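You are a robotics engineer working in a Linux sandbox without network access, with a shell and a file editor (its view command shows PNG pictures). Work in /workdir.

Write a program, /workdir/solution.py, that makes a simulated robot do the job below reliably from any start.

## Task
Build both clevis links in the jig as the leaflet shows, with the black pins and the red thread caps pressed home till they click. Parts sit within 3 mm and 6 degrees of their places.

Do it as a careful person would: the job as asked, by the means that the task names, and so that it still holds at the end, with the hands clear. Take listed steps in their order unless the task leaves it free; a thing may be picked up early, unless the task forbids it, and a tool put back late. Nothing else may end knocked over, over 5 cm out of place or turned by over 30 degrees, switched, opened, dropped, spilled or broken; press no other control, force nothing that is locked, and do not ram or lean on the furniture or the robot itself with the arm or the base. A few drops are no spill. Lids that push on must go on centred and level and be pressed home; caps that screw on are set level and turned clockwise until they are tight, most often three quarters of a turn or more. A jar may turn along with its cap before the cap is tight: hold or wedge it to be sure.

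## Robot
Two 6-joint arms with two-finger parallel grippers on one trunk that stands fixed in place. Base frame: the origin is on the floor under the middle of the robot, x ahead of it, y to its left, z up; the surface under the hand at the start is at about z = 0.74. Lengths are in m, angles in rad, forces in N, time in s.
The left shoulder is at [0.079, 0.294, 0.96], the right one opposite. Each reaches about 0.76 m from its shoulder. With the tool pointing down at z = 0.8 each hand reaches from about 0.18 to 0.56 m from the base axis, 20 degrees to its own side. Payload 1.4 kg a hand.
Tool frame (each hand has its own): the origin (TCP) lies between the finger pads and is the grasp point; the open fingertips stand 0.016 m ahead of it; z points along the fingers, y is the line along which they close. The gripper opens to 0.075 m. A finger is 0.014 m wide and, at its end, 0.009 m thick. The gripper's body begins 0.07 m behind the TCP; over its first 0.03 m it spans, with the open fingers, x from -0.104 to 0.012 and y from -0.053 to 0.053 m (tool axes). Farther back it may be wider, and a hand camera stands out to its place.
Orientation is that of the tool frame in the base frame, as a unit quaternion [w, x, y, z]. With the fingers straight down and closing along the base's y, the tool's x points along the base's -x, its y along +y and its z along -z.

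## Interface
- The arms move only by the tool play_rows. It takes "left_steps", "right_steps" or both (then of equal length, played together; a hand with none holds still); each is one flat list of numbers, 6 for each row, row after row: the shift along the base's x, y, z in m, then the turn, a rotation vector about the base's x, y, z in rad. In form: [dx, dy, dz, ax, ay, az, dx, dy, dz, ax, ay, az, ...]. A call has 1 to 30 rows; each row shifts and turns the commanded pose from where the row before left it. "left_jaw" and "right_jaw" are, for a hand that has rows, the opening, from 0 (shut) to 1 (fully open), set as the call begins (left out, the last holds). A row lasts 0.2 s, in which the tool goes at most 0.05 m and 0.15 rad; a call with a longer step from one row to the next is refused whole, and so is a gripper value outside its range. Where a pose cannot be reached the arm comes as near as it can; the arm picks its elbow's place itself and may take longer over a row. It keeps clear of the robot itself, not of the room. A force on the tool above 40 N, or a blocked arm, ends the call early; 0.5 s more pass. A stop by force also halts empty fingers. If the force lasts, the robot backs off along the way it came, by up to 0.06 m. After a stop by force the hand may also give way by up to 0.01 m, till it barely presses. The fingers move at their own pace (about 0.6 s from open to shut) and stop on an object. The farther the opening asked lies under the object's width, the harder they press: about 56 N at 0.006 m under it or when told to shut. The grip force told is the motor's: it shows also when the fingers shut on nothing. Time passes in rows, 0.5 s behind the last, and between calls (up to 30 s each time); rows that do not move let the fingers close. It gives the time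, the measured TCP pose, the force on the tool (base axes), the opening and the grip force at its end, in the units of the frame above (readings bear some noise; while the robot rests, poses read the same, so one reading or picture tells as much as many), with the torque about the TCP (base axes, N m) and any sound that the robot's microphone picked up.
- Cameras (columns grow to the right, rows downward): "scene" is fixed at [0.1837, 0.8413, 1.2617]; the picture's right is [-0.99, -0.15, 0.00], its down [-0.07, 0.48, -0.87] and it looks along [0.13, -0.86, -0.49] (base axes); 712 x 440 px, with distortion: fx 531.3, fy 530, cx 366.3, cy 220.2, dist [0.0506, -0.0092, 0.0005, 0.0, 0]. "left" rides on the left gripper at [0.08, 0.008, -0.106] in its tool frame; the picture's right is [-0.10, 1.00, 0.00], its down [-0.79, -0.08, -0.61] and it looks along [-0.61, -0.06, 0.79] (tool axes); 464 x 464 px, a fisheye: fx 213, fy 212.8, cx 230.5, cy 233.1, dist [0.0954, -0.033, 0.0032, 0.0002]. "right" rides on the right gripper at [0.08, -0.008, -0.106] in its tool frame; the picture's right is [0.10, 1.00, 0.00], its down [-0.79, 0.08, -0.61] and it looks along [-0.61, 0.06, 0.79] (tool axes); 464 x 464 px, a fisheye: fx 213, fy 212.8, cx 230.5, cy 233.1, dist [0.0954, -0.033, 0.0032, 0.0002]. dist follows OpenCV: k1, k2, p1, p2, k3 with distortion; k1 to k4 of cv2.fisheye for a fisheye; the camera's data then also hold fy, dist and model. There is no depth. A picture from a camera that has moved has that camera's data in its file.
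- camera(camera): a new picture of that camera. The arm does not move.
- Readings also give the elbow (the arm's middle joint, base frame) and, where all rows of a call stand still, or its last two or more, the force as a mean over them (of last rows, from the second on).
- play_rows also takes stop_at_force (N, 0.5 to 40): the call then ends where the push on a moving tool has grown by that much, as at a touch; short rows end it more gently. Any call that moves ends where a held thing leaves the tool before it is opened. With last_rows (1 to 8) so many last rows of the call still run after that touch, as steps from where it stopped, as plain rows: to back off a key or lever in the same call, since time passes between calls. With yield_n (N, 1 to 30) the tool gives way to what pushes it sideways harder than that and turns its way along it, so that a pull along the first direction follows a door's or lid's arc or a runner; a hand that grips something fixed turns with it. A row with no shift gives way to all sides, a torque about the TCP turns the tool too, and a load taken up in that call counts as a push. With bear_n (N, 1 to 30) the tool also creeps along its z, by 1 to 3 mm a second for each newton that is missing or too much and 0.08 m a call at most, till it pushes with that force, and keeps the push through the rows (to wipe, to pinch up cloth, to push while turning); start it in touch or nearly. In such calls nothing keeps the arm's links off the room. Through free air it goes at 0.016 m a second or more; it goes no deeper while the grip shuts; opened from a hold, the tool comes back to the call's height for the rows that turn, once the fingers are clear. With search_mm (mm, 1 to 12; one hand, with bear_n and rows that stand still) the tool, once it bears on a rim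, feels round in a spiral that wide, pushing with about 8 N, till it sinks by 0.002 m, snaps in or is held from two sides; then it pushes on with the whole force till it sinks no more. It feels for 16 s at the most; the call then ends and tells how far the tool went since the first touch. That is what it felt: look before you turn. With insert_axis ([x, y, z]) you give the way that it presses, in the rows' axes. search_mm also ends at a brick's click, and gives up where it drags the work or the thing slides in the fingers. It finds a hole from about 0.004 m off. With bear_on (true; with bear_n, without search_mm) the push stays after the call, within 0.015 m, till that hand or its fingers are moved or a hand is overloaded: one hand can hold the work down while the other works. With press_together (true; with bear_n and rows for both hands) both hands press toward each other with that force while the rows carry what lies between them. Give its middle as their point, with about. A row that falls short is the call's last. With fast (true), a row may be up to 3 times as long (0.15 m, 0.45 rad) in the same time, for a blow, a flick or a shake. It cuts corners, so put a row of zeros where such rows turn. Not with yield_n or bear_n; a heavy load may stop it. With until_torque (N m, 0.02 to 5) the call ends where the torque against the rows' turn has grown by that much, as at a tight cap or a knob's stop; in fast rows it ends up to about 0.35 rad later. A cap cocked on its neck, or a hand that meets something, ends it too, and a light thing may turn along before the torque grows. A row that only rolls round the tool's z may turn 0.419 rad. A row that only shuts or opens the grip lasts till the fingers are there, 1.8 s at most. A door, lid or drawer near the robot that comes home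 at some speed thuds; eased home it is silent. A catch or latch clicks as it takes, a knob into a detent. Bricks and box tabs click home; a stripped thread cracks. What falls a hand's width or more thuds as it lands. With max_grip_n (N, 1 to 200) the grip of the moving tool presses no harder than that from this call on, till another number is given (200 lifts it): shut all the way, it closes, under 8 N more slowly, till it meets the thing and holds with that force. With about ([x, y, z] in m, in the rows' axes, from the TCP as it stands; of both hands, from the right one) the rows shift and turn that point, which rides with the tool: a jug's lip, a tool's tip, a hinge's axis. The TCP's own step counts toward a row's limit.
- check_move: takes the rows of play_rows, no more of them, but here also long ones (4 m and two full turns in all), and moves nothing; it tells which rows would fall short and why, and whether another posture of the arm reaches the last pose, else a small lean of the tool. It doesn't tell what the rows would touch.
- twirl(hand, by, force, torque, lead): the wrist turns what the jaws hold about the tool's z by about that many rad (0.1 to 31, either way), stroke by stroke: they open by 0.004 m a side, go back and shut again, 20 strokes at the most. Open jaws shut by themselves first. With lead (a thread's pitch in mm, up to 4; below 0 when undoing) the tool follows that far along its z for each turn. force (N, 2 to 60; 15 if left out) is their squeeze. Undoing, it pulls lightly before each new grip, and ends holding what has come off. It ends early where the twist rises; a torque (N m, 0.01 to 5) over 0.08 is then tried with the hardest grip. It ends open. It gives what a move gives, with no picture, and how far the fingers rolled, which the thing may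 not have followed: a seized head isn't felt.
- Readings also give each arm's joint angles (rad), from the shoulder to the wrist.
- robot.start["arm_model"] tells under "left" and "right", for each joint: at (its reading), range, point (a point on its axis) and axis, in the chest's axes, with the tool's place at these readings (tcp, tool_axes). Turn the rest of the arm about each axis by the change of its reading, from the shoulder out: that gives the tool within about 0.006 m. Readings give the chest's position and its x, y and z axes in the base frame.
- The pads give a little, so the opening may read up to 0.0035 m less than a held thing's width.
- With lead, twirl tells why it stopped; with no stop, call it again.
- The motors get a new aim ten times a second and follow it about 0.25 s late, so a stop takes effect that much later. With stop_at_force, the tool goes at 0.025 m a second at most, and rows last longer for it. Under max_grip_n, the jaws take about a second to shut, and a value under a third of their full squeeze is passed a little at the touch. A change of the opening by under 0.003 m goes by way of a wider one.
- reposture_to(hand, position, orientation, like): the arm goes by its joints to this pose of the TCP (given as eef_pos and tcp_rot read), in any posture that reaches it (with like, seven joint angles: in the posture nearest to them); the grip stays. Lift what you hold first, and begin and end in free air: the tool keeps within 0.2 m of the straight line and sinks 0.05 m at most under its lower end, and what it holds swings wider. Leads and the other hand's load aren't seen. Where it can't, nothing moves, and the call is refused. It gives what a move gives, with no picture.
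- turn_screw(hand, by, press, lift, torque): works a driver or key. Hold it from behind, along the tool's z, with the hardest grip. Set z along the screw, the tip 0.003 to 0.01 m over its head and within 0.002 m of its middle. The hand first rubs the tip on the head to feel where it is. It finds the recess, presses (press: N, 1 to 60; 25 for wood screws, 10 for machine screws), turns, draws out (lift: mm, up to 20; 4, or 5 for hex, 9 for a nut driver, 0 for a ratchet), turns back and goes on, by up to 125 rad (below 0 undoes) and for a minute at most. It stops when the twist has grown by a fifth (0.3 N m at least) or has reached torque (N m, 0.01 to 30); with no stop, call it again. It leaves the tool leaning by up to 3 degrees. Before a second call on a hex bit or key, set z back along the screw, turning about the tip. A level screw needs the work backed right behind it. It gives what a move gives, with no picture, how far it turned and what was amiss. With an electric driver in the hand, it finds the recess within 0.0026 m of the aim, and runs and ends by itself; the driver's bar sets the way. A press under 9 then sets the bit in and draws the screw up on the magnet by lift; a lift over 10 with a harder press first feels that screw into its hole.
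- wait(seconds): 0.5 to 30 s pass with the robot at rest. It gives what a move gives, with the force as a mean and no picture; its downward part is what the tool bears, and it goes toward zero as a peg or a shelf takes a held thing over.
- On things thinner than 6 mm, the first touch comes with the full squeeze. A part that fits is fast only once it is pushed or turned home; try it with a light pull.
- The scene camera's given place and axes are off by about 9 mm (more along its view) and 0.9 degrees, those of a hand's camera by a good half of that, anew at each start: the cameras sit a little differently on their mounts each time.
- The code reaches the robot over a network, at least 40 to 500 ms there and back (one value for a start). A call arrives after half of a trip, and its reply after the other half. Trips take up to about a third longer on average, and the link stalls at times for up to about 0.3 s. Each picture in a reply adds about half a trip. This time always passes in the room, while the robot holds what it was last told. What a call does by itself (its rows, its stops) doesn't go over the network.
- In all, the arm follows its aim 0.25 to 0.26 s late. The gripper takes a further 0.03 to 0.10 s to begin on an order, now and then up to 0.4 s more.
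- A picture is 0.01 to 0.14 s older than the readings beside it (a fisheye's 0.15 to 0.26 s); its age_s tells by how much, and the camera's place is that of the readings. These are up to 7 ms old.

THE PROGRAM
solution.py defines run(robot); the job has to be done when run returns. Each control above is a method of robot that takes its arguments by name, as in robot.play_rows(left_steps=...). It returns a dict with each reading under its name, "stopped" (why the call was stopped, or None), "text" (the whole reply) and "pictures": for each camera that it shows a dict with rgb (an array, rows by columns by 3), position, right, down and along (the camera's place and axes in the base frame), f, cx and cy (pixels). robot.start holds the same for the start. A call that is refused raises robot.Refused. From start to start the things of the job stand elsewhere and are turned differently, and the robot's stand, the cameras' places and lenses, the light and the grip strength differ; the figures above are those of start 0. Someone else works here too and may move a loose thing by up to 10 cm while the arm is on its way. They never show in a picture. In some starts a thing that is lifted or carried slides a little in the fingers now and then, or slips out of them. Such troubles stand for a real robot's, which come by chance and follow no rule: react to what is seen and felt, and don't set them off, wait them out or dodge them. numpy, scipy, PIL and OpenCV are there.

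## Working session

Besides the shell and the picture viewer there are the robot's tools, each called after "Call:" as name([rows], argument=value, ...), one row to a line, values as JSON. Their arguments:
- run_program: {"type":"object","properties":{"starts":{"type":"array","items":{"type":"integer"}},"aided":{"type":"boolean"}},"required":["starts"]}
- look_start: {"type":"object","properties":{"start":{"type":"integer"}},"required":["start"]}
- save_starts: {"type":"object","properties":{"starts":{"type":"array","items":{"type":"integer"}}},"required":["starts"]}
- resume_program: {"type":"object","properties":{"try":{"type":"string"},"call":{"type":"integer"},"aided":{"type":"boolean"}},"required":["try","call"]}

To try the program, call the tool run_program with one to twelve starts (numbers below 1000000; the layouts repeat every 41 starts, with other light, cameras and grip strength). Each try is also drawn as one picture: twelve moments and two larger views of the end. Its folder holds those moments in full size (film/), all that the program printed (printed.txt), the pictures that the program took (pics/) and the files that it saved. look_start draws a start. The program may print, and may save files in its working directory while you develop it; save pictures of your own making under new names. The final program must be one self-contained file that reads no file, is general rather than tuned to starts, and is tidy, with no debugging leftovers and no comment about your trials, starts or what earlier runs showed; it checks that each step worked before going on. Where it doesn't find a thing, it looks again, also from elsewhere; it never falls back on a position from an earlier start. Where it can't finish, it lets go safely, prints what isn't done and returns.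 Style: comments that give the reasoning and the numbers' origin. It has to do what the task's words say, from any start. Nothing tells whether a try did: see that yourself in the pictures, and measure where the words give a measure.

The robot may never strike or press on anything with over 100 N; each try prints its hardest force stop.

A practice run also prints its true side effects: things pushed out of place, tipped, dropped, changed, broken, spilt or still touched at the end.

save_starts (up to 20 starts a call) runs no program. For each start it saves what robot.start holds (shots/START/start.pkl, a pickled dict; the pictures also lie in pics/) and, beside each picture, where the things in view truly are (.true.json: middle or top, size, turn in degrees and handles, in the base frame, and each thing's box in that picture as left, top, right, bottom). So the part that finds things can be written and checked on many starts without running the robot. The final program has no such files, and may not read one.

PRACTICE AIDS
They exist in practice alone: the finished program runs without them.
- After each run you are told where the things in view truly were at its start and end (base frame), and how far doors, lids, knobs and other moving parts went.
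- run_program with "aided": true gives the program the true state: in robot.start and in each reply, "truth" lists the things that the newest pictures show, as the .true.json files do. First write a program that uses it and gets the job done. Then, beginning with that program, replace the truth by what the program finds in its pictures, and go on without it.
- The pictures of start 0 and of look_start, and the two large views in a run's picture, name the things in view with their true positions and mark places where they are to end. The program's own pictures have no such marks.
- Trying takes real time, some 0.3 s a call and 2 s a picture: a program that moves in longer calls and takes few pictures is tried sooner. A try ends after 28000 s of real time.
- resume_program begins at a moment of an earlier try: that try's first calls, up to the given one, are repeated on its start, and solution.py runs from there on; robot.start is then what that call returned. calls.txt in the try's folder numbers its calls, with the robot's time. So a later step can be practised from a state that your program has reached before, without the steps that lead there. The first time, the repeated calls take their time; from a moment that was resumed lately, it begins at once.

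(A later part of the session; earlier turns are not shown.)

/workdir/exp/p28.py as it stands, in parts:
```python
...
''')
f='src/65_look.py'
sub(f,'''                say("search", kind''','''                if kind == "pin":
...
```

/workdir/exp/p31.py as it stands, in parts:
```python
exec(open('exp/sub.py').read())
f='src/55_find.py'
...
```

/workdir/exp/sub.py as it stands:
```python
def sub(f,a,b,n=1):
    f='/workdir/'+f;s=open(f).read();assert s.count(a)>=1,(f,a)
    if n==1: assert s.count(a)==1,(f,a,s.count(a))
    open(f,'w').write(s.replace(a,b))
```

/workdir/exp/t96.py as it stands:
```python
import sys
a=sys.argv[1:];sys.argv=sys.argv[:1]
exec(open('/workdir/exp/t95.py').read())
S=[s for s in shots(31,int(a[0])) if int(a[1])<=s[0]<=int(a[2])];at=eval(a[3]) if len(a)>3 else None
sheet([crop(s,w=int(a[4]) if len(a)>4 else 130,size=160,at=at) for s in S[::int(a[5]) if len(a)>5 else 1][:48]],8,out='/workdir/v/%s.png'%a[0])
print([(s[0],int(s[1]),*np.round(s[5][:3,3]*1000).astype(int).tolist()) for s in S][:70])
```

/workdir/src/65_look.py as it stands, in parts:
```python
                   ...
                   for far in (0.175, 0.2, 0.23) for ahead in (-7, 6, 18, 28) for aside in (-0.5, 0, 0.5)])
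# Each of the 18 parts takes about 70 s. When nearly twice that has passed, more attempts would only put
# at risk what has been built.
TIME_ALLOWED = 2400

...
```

View /workdir/v/a.png

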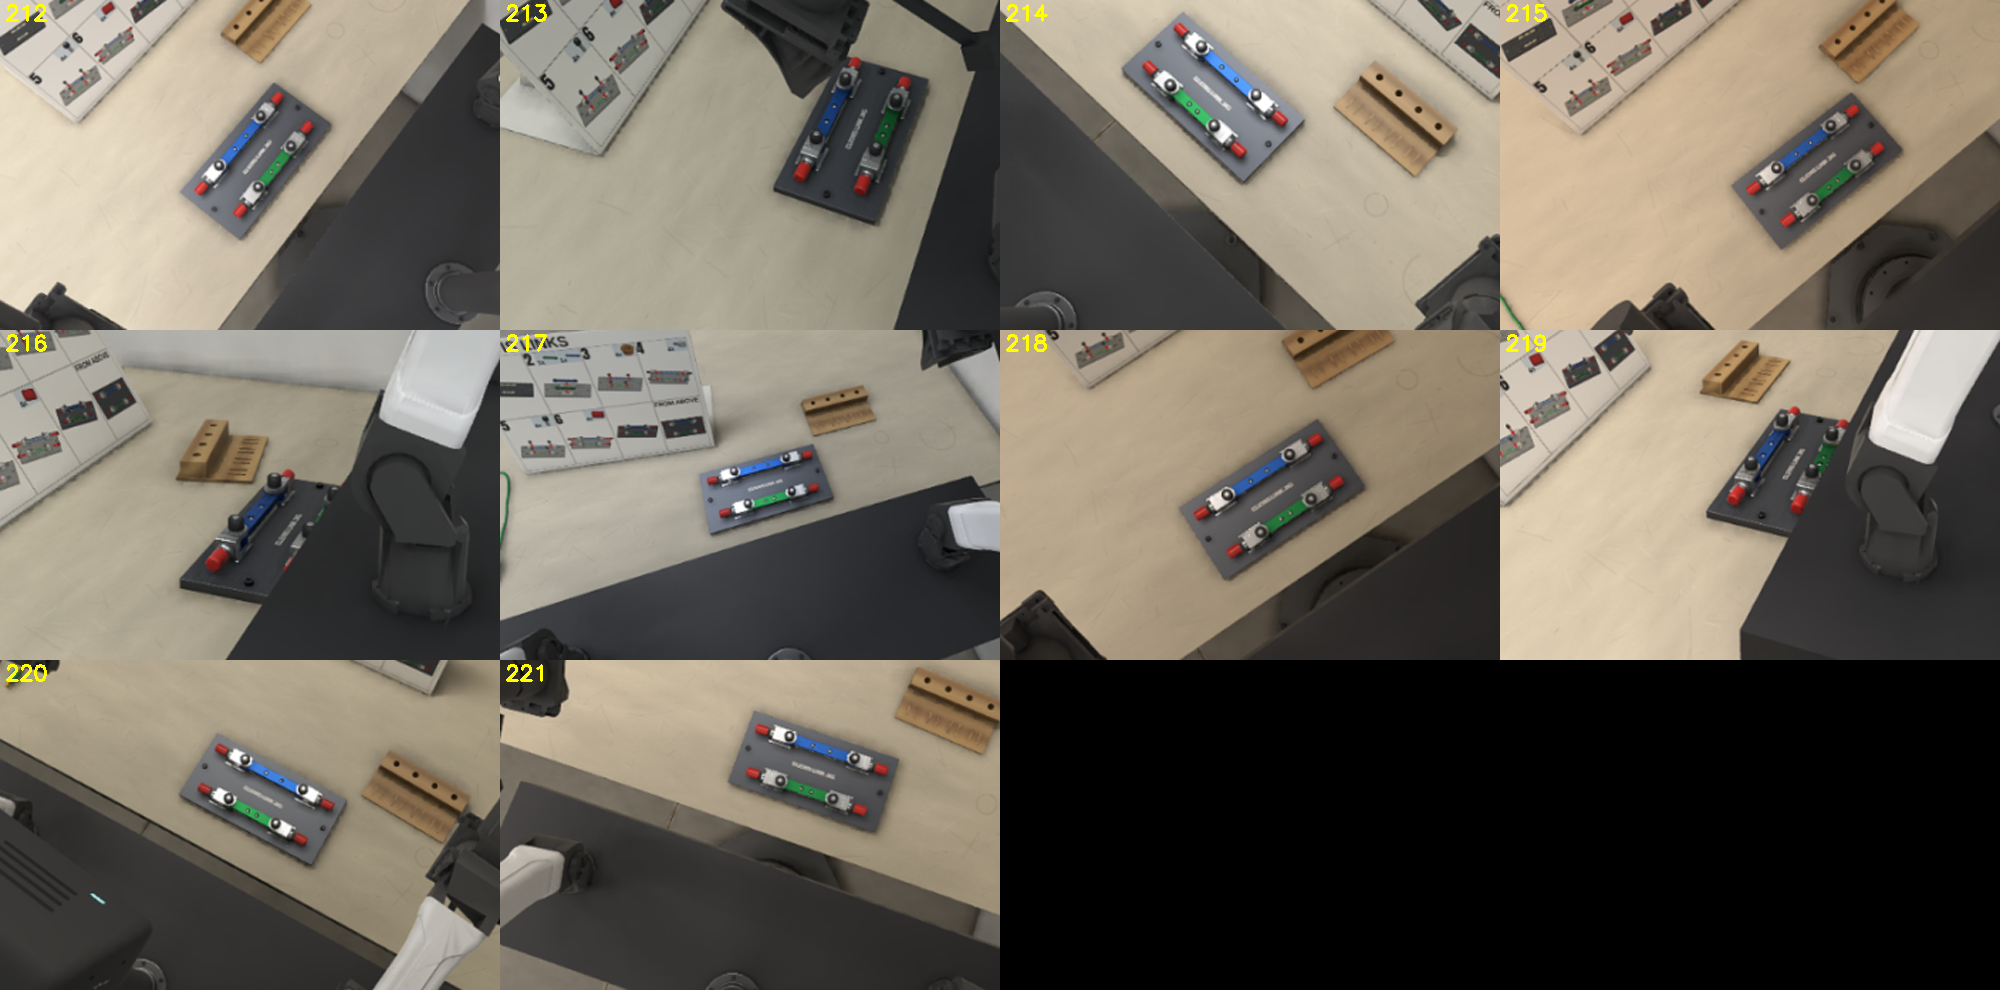

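```bash
cd /workdir; export OMP_NUM_THREADS=1; python3 - <<'E'
exec(open('exp/sub.py').read())
sub('src/65_look.py','''# Each of the 18 parts takes about 70 s. When nearly twice that has passed, more attempts would only put
# at risk what has been built.
TIME_ALLOWED = 2400''','''# Each of the 18 parts takes about 70 s. When nearly four times that has passed, more attempts would only put
# at risk what has been built.
TIME_ALLOWED = 4800''')
E
./final.sh; python3 exp/lint.py; diff final_031.txt solution.py; python3 -c "
ns={};exec(open('/workdir/solution.py').read(),ns);print(callable(ns['run']))"; grep -n "#dbg\|open(\|truth\|say(" solution.py | head; python3 exp/t96.py 218 281 760 None 230 3 >/dev/null
```

```text
2717 solution.py
unused globals {'run'}
unused attrs set()
unused methods set()
1887c1887
< # Each of the 18 parts takes about 70 s. When nearly twice that has passed, more attempts would only put
---
> # Each of the 18 parts takes about 70 s. When nearly four times that has passed, more attempts would only put
1889c1889
< TIME_ALLOWED = 2400
---
> TIME_ALLOWED = 4800
True
583:    """A Kalman filter over what makes the readings differ from the truth, fed by sightings of the jig.
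2631:    def reopen(self, seat):
2675:                    self.reopen(self.fitter.knocked)
```

View /workdir/v/218.png

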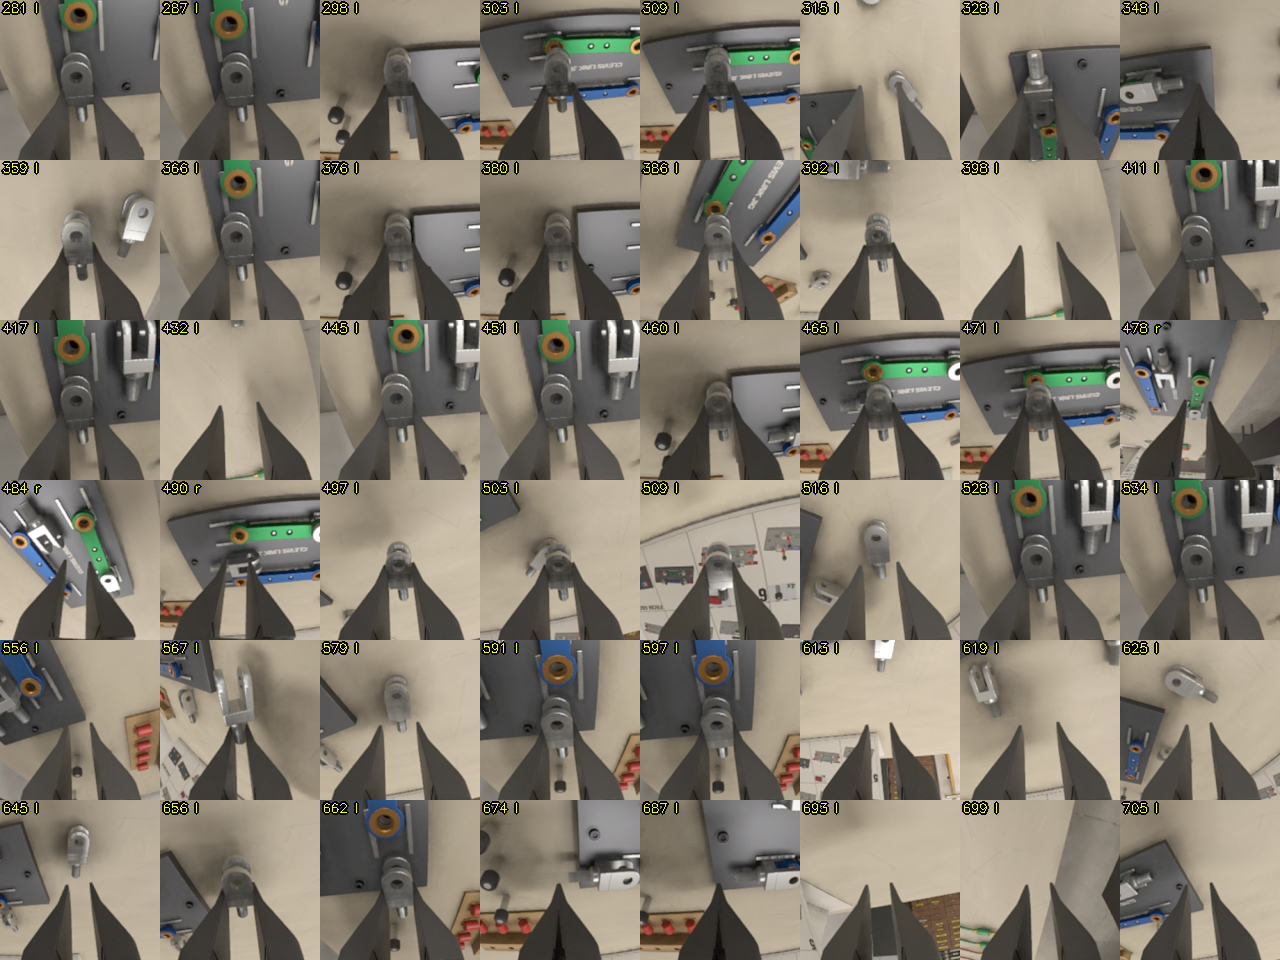

